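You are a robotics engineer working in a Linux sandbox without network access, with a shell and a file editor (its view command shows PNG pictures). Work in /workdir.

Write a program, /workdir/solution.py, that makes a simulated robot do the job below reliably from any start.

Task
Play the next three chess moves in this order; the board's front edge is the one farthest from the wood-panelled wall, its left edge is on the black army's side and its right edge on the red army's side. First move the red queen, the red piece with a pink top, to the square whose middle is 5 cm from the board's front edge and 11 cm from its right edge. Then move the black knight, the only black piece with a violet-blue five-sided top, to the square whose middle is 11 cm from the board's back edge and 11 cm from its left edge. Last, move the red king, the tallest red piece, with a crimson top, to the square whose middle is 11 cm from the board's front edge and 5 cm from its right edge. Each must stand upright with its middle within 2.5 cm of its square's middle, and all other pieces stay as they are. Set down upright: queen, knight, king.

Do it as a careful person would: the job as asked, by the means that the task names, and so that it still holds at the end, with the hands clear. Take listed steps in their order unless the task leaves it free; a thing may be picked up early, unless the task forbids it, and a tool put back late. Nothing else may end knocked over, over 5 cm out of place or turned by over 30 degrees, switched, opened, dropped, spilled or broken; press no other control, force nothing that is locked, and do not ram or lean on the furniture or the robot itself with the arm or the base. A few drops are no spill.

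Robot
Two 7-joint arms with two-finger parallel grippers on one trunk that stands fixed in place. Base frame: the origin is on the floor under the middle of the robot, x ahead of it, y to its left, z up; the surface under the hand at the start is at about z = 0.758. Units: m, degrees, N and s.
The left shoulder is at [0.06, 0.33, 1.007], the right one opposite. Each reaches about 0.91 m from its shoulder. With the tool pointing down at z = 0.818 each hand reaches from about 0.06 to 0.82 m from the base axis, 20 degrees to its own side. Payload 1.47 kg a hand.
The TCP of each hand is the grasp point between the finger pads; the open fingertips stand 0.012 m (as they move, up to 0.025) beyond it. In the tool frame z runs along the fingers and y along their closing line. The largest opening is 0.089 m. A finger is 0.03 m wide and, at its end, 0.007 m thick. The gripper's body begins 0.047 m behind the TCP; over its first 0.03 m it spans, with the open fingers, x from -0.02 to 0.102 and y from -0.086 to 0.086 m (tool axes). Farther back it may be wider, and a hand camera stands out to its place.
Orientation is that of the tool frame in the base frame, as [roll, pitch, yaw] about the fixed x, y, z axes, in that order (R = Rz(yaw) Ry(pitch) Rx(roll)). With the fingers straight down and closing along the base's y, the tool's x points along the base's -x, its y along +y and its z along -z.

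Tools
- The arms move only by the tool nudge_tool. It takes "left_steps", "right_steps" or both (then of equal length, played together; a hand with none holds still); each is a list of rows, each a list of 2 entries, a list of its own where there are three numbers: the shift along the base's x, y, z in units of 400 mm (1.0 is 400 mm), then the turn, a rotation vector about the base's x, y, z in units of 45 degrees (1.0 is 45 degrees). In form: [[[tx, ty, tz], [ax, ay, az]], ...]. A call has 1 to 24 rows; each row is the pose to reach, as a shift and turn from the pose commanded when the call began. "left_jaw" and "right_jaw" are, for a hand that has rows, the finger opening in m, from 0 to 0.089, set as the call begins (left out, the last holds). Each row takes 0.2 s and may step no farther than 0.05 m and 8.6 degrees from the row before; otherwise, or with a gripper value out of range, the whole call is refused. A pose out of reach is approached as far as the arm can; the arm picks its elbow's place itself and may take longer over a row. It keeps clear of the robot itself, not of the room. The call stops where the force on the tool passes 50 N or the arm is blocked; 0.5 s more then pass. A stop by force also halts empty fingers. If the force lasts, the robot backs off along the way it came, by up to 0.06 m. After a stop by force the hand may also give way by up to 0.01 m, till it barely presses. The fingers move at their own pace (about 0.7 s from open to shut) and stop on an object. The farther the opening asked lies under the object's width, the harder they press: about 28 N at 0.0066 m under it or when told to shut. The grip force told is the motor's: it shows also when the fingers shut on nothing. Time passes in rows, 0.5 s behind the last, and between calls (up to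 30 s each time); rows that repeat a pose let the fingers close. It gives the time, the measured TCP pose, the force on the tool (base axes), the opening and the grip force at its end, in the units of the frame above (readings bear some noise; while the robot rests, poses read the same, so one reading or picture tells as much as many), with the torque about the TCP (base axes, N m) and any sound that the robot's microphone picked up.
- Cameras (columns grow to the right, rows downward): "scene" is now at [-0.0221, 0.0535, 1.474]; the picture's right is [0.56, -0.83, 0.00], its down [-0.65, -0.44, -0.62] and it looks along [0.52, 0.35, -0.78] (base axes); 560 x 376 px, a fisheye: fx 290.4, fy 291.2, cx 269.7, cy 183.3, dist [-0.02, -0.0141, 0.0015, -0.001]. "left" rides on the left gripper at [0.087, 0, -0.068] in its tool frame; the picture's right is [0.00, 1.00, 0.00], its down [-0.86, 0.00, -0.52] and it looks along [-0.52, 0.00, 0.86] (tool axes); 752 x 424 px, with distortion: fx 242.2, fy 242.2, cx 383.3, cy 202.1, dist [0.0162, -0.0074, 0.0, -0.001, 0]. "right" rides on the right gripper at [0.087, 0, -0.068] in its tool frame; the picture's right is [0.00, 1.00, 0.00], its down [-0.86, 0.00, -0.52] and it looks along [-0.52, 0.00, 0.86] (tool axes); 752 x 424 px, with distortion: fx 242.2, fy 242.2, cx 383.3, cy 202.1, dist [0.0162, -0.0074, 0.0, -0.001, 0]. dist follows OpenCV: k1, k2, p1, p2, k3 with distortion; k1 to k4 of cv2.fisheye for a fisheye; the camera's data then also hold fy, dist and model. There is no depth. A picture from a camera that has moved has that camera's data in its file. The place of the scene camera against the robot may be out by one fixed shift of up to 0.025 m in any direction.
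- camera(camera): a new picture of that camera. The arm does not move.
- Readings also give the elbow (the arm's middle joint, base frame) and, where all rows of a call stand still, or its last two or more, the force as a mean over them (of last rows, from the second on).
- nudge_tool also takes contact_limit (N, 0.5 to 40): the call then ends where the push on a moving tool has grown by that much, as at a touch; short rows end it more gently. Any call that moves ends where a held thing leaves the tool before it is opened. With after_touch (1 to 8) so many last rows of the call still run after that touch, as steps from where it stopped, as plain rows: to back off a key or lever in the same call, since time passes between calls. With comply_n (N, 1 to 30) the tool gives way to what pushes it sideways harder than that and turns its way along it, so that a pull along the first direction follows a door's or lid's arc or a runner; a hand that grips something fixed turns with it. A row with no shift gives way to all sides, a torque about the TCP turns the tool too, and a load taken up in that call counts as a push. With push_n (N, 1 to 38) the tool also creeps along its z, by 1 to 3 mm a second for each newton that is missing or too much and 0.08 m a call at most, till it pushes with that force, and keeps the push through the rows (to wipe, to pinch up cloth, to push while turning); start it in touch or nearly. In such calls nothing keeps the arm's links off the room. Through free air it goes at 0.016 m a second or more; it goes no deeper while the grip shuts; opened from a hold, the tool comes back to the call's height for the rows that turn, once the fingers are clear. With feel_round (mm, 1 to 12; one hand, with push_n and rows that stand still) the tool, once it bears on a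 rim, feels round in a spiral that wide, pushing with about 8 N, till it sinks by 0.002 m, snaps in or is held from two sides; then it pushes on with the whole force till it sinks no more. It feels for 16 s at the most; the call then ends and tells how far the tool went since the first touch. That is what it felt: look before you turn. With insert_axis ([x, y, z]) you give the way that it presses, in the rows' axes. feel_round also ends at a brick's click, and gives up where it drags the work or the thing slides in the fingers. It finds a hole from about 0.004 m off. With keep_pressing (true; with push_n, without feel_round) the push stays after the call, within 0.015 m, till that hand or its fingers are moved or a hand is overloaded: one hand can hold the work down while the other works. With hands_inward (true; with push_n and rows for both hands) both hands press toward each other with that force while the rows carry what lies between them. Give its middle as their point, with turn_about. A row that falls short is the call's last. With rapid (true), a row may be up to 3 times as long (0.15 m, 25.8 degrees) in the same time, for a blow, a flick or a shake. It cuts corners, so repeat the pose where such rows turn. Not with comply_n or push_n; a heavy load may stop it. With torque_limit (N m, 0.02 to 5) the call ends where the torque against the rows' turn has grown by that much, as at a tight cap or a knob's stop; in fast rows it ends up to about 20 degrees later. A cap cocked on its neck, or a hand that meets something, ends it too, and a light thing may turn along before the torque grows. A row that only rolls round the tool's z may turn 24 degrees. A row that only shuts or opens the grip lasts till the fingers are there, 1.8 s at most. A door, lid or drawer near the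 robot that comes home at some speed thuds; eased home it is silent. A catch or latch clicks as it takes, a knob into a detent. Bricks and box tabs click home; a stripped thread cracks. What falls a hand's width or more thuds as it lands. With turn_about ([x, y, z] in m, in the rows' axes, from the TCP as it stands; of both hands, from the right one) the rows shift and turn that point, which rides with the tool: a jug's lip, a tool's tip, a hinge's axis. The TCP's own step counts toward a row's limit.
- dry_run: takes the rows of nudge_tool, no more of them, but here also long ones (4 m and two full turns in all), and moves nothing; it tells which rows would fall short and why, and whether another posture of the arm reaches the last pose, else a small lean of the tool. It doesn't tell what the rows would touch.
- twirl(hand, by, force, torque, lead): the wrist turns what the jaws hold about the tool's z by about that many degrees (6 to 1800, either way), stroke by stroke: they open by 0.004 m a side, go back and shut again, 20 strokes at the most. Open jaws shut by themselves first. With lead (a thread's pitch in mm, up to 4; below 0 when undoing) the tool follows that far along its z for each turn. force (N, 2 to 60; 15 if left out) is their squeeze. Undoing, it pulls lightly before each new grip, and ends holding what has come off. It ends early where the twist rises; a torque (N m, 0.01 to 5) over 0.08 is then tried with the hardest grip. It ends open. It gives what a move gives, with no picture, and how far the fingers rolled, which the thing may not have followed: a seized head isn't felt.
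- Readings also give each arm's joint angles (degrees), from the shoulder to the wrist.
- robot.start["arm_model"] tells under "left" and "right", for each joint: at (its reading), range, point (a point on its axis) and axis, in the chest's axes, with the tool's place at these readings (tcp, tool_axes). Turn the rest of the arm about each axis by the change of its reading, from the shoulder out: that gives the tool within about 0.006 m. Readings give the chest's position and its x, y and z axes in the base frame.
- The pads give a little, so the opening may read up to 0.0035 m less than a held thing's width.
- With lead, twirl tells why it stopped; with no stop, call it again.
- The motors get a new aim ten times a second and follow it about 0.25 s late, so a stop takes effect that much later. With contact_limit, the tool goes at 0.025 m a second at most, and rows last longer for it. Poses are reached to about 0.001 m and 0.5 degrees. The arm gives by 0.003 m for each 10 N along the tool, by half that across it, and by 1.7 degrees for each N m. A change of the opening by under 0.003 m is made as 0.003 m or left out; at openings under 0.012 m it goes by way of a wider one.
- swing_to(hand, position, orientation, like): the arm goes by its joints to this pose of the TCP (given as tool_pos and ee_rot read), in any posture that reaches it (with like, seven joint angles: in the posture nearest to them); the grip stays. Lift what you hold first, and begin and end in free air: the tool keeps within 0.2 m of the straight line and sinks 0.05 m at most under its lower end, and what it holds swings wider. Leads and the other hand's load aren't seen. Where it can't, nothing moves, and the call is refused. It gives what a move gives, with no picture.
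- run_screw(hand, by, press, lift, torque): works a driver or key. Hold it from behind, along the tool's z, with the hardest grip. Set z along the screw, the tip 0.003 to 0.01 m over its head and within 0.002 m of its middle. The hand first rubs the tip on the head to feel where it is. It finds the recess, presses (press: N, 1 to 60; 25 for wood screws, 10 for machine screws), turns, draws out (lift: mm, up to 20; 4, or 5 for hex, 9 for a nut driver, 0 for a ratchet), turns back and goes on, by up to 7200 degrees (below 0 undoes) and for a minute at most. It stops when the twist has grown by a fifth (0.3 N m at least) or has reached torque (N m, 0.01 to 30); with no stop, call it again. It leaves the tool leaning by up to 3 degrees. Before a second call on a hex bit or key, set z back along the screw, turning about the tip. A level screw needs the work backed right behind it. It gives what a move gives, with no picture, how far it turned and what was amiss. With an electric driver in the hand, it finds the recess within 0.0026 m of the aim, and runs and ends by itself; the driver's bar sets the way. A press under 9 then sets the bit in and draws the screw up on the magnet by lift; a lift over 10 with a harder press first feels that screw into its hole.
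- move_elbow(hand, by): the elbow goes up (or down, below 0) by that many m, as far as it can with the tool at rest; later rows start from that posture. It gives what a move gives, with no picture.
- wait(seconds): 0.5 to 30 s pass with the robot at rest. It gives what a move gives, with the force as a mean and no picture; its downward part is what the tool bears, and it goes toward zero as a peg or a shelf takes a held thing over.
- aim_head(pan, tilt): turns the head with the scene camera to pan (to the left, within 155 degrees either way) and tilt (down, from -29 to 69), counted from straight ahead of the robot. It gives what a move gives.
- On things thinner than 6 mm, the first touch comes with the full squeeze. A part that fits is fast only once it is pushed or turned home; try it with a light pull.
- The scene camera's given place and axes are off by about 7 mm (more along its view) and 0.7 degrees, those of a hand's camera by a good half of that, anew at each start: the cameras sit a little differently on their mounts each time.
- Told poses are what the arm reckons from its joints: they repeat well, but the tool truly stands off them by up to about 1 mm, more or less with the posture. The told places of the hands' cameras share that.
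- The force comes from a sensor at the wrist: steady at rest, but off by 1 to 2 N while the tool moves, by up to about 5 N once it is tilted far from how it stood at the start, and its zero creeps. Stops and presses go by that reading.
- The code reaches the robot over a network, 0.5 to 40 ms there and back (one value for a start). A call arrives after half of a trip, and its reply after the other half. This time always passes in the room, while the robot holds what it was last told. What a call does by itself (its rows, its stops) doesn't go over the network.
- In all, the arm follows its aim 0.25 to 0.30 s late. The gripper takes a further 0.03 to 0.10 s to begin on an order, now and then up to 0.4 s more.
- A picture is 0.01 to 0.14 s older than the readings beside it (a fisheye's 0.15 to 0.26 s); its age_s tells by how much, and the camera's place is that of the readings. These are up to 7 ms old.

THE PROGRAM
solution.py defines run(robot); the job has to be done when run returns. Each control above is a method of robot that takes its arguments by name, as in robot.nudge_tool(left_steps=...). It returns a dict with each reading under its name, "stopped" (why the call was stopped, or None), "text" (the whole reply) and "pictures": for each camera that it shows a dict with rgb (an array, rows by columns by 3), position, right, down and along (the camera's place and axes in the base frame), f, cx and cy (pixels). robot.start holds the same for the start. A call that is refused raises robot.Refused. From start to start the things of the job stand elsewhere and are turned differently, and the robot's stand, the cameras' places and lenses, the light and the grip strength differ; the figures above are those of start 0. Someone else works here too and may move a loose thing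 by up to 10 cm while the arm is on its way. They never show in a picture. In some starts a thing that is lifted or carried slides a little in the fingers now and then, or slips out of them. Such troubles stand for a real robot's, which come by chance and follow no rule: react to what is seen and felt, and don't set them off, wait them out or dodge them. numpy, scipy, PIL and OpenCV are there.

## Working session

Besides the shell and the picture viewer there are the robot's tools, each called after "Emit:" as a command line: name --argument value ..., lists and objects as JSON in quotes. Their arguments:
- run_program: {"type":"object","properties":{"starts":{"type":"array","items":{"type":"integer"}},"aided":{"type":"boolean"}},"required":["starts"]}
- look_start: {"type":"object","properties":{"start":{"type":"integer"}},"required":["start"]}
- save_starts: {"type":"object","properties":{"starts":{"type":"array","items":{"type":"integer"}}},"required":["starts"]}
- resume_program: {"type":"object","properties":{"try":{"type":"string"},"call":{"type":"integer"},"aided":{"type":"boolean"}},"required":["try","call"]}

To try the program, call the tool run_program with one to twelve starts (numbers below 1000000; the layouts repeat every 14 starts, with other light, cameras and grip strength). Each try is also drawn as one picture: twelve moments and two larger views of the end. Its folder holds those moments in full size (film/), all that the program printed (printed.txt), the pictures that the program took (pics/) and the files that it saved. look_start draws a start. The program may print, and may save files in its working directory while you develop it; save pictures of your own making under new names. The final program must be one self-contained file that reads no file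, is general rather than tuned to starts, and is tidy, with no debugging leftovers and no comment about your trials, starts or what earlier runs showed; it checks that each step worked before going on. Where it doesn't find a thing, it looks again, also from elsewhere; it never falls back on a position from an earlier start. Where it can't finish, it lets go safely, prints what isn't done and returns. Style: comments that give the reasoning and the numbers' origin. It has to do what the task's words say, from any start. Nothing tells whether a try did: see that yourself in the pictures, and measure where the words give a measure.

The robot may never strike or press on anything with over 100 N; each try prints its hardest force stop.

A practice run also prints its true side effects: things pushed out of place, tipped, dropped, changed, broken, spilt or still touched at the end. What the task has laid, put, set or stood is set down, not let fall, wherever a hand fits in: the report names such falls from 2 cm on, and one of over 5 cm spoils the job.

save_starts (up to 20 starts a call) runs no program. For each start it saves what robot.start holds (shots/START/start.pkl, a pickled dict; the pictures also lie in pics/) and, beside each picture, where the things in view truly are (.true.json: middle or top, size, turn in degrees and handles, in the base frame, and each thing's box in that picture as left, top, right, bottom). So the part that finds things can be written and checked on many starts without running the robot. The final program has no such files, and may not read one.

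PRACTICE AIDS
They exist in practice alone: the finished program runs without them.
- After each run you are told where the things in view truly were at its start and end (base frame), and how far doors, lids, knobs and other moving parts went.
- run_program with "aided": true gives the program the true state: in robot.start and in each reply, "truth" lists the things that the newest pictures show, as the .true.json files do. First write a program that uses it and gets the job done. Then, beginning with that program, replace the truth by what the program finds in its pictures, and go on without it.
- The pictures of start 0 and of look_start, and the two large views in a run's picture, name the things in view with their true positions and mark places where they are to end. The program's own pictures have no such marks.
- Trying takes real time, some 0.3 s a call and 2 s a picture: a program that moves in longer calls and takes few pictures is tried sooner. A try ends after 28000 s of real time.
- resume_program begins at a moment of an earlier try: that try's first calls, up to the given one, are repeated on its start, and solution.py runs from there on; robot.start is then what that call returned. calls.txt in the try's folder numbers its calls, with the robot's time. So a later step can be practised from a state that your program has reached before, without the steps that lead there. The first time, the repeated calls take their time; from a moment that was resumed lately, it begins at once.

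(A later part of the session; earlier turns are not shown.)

Emit:
run_program --starts '[27,28,29,30]'

```text
start 27: the program ran to its end; ended at 214 s after 133 calls; force stops 0; side effects: none; picture: runs/018_start27/film.png
truly, at the start (base frame, m): chess queen middle [0.714, -0.102, 0.801], turned -31.0 degrees; chess square g5 top [0.63, -0.016, 0.778], turned -90.0 degrees; chess knight middle [0.656, 0.047, 0.798], turned -78.0 degrees; chess square d4 top [0.712, 0.016, 0.778], turned -90.0 degrees; chess king middle [0.685, -0.101, 0.803], turned -48.0 degrees; chess square e7 top [0.686, -0.072, 0.778], turned -90.0 degrees; chess rook middle [0.596, 0.098, 0.795], turned -90.0 degrees; chess pawn middle [0.601, 0.07, 0.793], turned -52.0 degrees; chess pawn middle [0.627, 0.07, 0.793], turned 60.0 degrees; chess bishop middle [0.659, 0.097, 0.798], turned 2.0 degrees; chess pawn middle [0.654, 0.072, 0.793], turned -60.0 degrees; usb plug middle [0.573, 0.228, 0.762], turned -124.0 degrees; chess king middle [0.686, 0.104, 0.803], turned -10.0 degrees; chess pawn middle [0.681, 0.071, 0.793], turned 0.0 degrees; chess queen middle [0.712, 0.105, 0.801], turned -60.0 degrees; chess pawn middle [0.708, 0.07, 0.793], turned 30.0 degrees
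truly, at the end (base frame, m): chess queen middle [0.63, -0.017, 0.801], turned -61.0 degrees; chess square g5 top [0.63, -0.016, 0.778], turned -90.0 degrees; chess knight middle [0.713, 0.017, 0.798], turned -78.0 degrees; chess square d4 top [0.712, 0.016, 0.778], turned -90.0 degrees; chess king middle [0.685, -0.073, 0.803], turned -47.0 degrees; chess square e7 top [0.686, -0.072, 0.778], turned -90.0 degrees; usb lead middle [0.722, 0.307, 0.76]; clock start key middle [0.786, -0.555, 0.787], slid to -0.0 (shut 0.0, open 0.002); usb plug middle [0.573, 0.228, 0.762], turned -124.0 degrees; clock minutes key middle [0.786, -0.6, 0.787], slid to -0.0 (shut 0.0, open 0.002); clock rocker middle [0.813, -0.6, 0.787], turned to 6.0 degrees (shut -6.0, open 6.0); clock clear key middle [0.786, -0.645, 0.787], slid to -0.0 (shut 0.0, open 0.002); clock battery lid middle [0.85, -0.6, 0.787], turned to -0.0 degrees (shut 0.0, open 110.0); chess clock middle [0.82, -0.6, 0.764], turned -90.0 degrees; chess king middle [0.686, 0.104, 0.803], turned -10.0 degrees; chess knight middle [0.632, -0.103, 0.798], turned -60.0 degrees
truly, parts that move: clock minutes key slides from 0 (shut) to 2 (open) mm: -0 at the start, -0 to -0 on the way, -0 at the end; clock rocker turns from -6 (shut) to 6 (open) degrees: 6 at the start, 6 to 6 on the way, 6 at the end; clock clear key slides from 0 (shut) to 2 (open) mm: -0 at the start, -0 to -0 on the way, -0 at the end; clock battery lid turns from 0 (shut) to 110 (open) degrees: -0 at the start, -0 to -0 on the way, -0 at the end; chess board half turns from 0 (shut) to 180 (open) degrees: 0 at the start, 0 to 0 on the way, 0 at the end; clock start key slides from 0 (shut) to 2 (open) mm: -0 at the start, -0 to -0 on the way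, -0 at the end
 S l 31 [121, 66, 29]
 S r 31 [122, 66, 30]
queen 714,-102,777 r h-0 l5 up25 x3 g20.9 g20.0 g18.3 g18.3 |18.3 2|18.3 2|18.3 2|18.3 1|18.3 2|down 0.1 True S r 31 [1, 66, 29]
knight 654,47,778 l h-90 l20 up15 x0 g20.4 |20.4 2|20.4 1|20.4 1|down -0.0 True S l 31 [1, 1, 29]
king 683,-101,777 r h1 l0 up15 x0 g19.2 |19.2 -1|19.2 -0|19.2 -0|down 0.4 True S r 31 [1, 1, 1]
The red queen's move is done.
The black knight's move is done.
The red king's move is done.

start 28: the program ran to its end; ended at 221 s after 137 calls; force stops 0; side effects: none; picture: runs/018_start28/film.png
truly, at the start (base frame, m): chess queen middle [0.714, -0.052, 0.801], turned -31.0 degrees; chess square g5 top [0.63, 0.034, 0.778], turned -90.0 degrees; chess knight middle [0.656, 0.097, 0.798], turned -78.0 degrees; chess square d4 top [0.712, 0.066, 0.778], turned -90.0 degrees; chess king middle [0.685, -0.051, 0.803], turned -48.0 degrees; chess square e7 top [0.686, -0.022, 0.778], turned -90.0 degrees; chess rook middle [0.596, 0.148, 0.795], turned -90.0 degrees; usb plug middle [0.573, 0.278, 0.762], turned -124.0 degrees; chess pawn middle [0.601, 0.12, 0.793], turned -52.0 degrees; chess pawn middle [0.627, 0.12, 0.793], turned 60.0 degrees; chess bishop middle [0.659, 0.147, 0.798], turned 2.0 degrees; chess pawn middle [0.654, 0.122, 0.793], turned -60.0 degrees; chess king middle [0.686, 0.154, 0.803], turned -10.0 degrees; chess rook middle [0.604, -0.052, 0.795], turned -91.0 degrees; chess knight middle [0.632, -0.053, 0.798], turned -60.0 degrees; chess pawn middle [0.681, 0.121, 0.793], turned 0.0 degrees
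truly, at the end (base frame, m): chess queen middle [0.628, 0.035, 0.801], turned -61.0 degrees; chess square g5 top [0.63, 0.034, 0.778], turned -90.0 degrees; chess knight middle [0.713, 0.067, 0.798], turned -78.0 degrees; chess square d4 top [0.712, 0.066, 0.778], turned -90.0 degrees; chess king middle [0.685, -0.022, 0.803], turned -47.0 degrees; chess square e7 top [0.686, -0.022, 0.778], turned -90.0 degrees; usb lead middle [0.722, 0.357, 0.76]; clock start key middle [0.786, -0.505, 0.787], slid to -0.0 (shut 0.0, open 0.002); usb plug middle [0.573, 0.278, 0.762], turned -124.0 degrees; clock minutes key middle [0.786, -0.55, 0.787], slid to -0.0 (shut 0.0, open 0.002); clock rocker middle [0.813, -0.55, 0.787], turned to 6.0 degrees (shut -6.0, open 6.0); clock clear key middle [0.786, -0.595, 0.787], slid to -0.0 (shut 0.0, open 0.002); clock battery lid middle [0.85, -0.55, 0.787], turned to -0.0 degrees (shut 0.0, open 110.0); chess clock middle [0.82, -0.55, 0.764], turned -90.0 degrees; chess king middle [0.686, 0.154, 0.803], turned -10.0 degrees; chess rook middle [0.596, 0.148, 0.795], turned -90.0 degrees
truly, parts that move: clock start key slides from 0 (shut) to 2 (open) mm: -0 at the start, -0 to -0 on the way, -0 at the end; clock minutes key slides from 0 (shut) to 2 (open) mm: -0 at the start, -0 to -0 on the way, -0 at the end; clock rocker turns from -6 (shut) to 6 (open) degrees: 6 at the start, 6 to 6 on the way, 6 at the end; clock clear key slides from 0 (shut) to 2 (open) mm: -0 at the start, -0 to -0 on the way, -0 at the end; clock battery lid turns from 0 (shut) to 110 (open) degrees: -0 at the start, -0 to -0 on the way, -0 at the end; chess board half turns from 0 (shut) to 180 (open) degrees: 0 at the start, 0 to 0 on the way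, 0 at the end
 S l 31 [122, 66, 30]
 S r 31 [121, 66, 29]
queen 714,-51,778 r h-0 l10 up19 x4 g20.8 g20.4 g19.6 g18.4 g18.4 |18.4 -0|18.4 -1|18.4 0|18.4 -0|18.4 -0|down 0.2 True S r 31 [1, 66, 29]
knight 655,98,778 l h-90 l10 up15 x0 g20.4 |20.4 -1|20.4 -1|20.4 -1|down -0.3 True S l 31 [1, 1, 30]
king 685,-52,777 r h5 l5 up15 x0 g19.6 |19.6 1|19.6 -1|19.6 1|down 0.2 True S r 31 [1, 1, 1]
The red queen's move is done.
The black knight's move is done.
The red king's move is done.

start 29: the program ran to its end; ended at 179 s after 114 calls; force stops 0; side effects: none; picture: runs/018_start29/film.png
truly, at the start (base frame, m): chess queen middle [0.714, -0.152, 0.801], turned -31.0 degrees; chess square g5 top [0.63, -0.066, 0.778], turned -90.0 degrees; chess knight middle [0.656, -0.003, 0.798], turned -78.0 degrees; chess square d4 top [0.712, -0.034, 0.778], turned -90.0 degrees; chess king middle [0.685, -0.151, 0.803], turned -48.0 degrees; chess square e7 top [0.686, -0.122, 0.778], turned -90.0 degrees; chess rook middle [0.604, -0.152, 0.795], turned -91.0 degrees; chess knight middle [0.632, -0.153, 0.798], turned -60.0 degrees; chess rook middle [0.596, 0.048, 0.795], turned -90.0 degrees; chess pawn middle [0.604, -0.121, 0.793], turned -98.0 degrees; chess bishop middle [0.657, -0.15, 0.798], turned -4.0 degrees; chess pawn middle [0.601, 0.02, 0.793], turned -52.0 degrees; chess pawn middle [0.628, -0.122, 0.793], turned -140.0 degrees; chess pawn middle [0.656, -0.121, 0.793], turned -35.0 degrees; chess pawn middle [0.627, 0.02, 0.793], turned 60.0 degrees; usb plug middle [0.573, 0.178, 0.762], turned -124.0 degrees
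truly, at the end (base frame, m): chess queen middle [0.629, -0.065, 0.801], turned -60.0 degrees; chess square g5 top [0.63, -0.066, 0.778], turned -90.0 degrees; chess knight middle [0.713, -0.034, 0.798], turned -78.0 degrees; chess square d4 top [0.712, -0.034, 0.778], turned -90.0 degrees; chess king middle [0.684, -0.121, 0.803], turned -47.0 degrees; chess square e7 top [0.686, -0.122, 0.778], turned -90.0 degrees; usb lead middle [0.722, 0.257, 0.76]; clock start key middle [0.786, -0.605, 0.787], slid to -0.0 (shut 0.0, open 0.002); chess knight middle [0.632, -0.153, 0.798], turned -60.0 degrees; chess rook middle [0.604, -0.152, 0.795], turned -91.0 degrees; chess bishop middle [0.657, -0.15, 0.798], turned -4.0 degrees; clock minutes key middle [0.786, -0.65, 0.787], slid to -0.0 (shut 0.0, open 0.002); usb plug middle [0.573, 0.178, 0.762], turned -124.0 degrees; clock rocker middle [0.813, -0.65, 0.787], turned to 6.0 degrees (shut -6.0, open 6.0); chess bishop middle [0.743, -0.152, 0.798], turned -32.0 degrees; chess pawn middle [0.628, -0.122, 0.793], turned -140.0 degrees
truly, parts that move: clock start key slides from 0 (shut) to 2 (open) mm: -0 at the start, -0 to -0 on the way, -0 at the end; clock minutes key slides from 0 (shut) to 2 (open) mm: -0 at the start, -0 to -0 on the way, -0 at the end; clock rocker turns from -6 (shut) to 6 (open) degrees: 6 at the start, 6 to 6 on the way, 6 at the end; chess board half turns from 0 (shut) to 180 (open) degrees: 0 at the start, 0 to 0 on the way, 0 at the end
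 S r 31 [121, 66, 29]
queen 713,-152,777 r h-0 l0 up25 x2 g20.8 g19.2 g18.0 |18.0 0|18.0 0|18.0 -0|18.0 -0|18.0 0|down -0.1 True S r 31 [2, 66, 29]
knight 654,-3,777 r h87 l15 up15 x0 g20.4 |20.4 -0|20.4 -0|20.4 0|down -0.7 True S r 31 [2, 1, 29]
king 684,-151,776 r h1 l5 up15 x0 g19.2 |19.2 0|19.2 -0|19.2 0|down -0.0 True S r 31 [2, 1, 1]
The red queen's move is done.
The black knight's move is done.
The red king's move is done.

start 30: the program ran to its end; ended at 216 s after 133 calls; force stops 0; side effects: none; picture: runs/018_start30/film.png
truly, at the start (base frame, m): chess queen middle [0.714, -0.102, 0.801], turned -31.0 degrees; chess square g5 top [0.63, -0.016, 0.778], turned -90.0 degrees; chess knight middle [0.656, 0.047, 0.798], turned -78.0 degrees; chess square d4 top [0.712, 0.016, 0.778], turned -90.0 degrees; chess king middle [0.685, -0.101, 0.803], turned -48.0 degrees; chess square e7 top [0.686, -0.072, 0.778], turned -90.0 degrees; chess rook middle [0.604, -0.102, 0.795], turned -91.0 degrees; chess knight middle [0.632, -0.103, 0.798], turned -60.0 degrees; chess pawn middle [0.604, -0.071, 0.793], turned -98.0 degrees; chess pawn middle [0.628, -0.072, 0.793], turned -140.0 degrees; chess bishop middle [0.657, -0.1, 0.798], turned -4.0 degrees; chess pawn middle [0.656, -0.071, 0.793], turned -35.0 degrees; chess rook middle [0.596, 0.098, 0.795], turned -90.0 degrees; usb plug middle [0.573, 0.228, 0.762], turned -124.0 degrees; chess pawn middle [0.601, 0.07, 0.793], turned -52.0 degrees; chess board middle [0.701, -0.063, 0.769], turned -90.0 degrees
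truly, at the end (base frame, m): chess queen middle [0.628, -0.015, 0.801], turned -62.0 degrees; chess square g5 top [0.63, -0.016, 0.778], turned -90.0 degrees; chess knight middle [0.714, 0.018, 0.798], turned -90.0 degrees; chess square d4 top [0.712, 0.016, 0.778], turned -90.0 degrees; chess king middle [0.683, -0.071, 0.803], turned -45.0 degrees; chess square e7 top [0.686, -0.072, 0.778], turned -90.0 degrees; usb lead middle [0.722, 0.307, 0.76]; clock start key middle [0.786, -0.555, 0.787], slid to -0.0 (shut 0.0, open 0.002); usb plug middle [0.573, 0.228, 0.762], turned -124.0 degrees; clock minutes key middle [0.786, -0.6, 0.787], slid to -0.0 (shut 0.0, open 0.002); clock rocker middle [0.813, -0.6, 0.787], turned to 6.0 degrees (shut -6.0, open 6.0); clock clear key middle [0.786, -0.645, 0.787], slid to -0.0 (shut 0.0, open 0.002); clock battery lid middle [0.85, -0.6, 0.787], turned to -0.0 degrees (shut 0.0, open 110.0); chess clock middle [0.82, -0.6, 0.764], turned -90.0 degrees; chess knight middle [0.632, -0.103, 0.798], turned -60.0 degrees; chess king middle [0.686, 0.104, 0.803], turned -10.0 degrees
truly, parts that move: clock start key slides from 0 (shut) to 2 (open) mm: -0 at the start, -0 to -0 on the way, -0 at the end; clock minutes key slides from 0 (shut) to 2 (open) mm: -0 at the start, -0 to -0 on the way, -0 at the end; clock rocker turns from -6 (shut) to 6 (open) degrees: 6 at the start, 6 to 6 on the way, 6 at the end; clock clear key slides from 0 (shut) to 2 (open) mm: -0 at the start, -0 to -0 on the way, -0 at the end; clock battery lid turns from 0 (shut) to 110 (open) degrees: -0 at the start, -0 to -0 on the way, -0 at the end; chess board half turns from 0 (shut) to 180 (open) degrees: 0 at the start, 0 to 0 on the way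, 0 at the end
 S l 31 [121, 66, 29]
 S r 31 [121, 65, 29]
queen 714,-102,777 r h-0 l5 up25 x3 g20.7 g20.1 g18.4 g18.4 |18.4 -1|18.4 0|18.4 -0|18.4 -1|18.4 -1|down -0.2 True S r 31 [0, 65, 29]
knight 654,46,777 l h-90 l20 up15 x0 g20.4 |20.4 1|19.7 -2|19.7 -3|down 0.3 True S l 31 [1, 2, 29]
king 684,-101,777 r h1 l5 up15 x0 g19.0 |19.0 -1|19.0 -1|19.0 -0|down 0.1 True S r 31 [1, 2, 2]
The red queen's move is done.
The black knight's move is done.
The red king's move is done.
```

```bash
cd /workdir && cp dev/main.py solution.py && md5sum solution.py && grep -n -i -E "open\(|pickle|truth|start ?[0-9]|trial|debug|TODO|import " solution.py; awk 'length>120' solution.py | wc -l
```

```text
b7a60f19284b2e5c8aacf91a50c91463  solution.py
11:from collections import namedtuple
12:from dataclasses import dataclass, field
14:import cv2
15:import numpy as np
16:from scipy.optimize import least_squares, minimize
17:from scipy.sparse import coo_matrix
18:from scipy.sparse.csgraph import dijkstra
19:from scipy.spatial import cKDTree
20:from scipy.spatial.transform import Rotation
0
```

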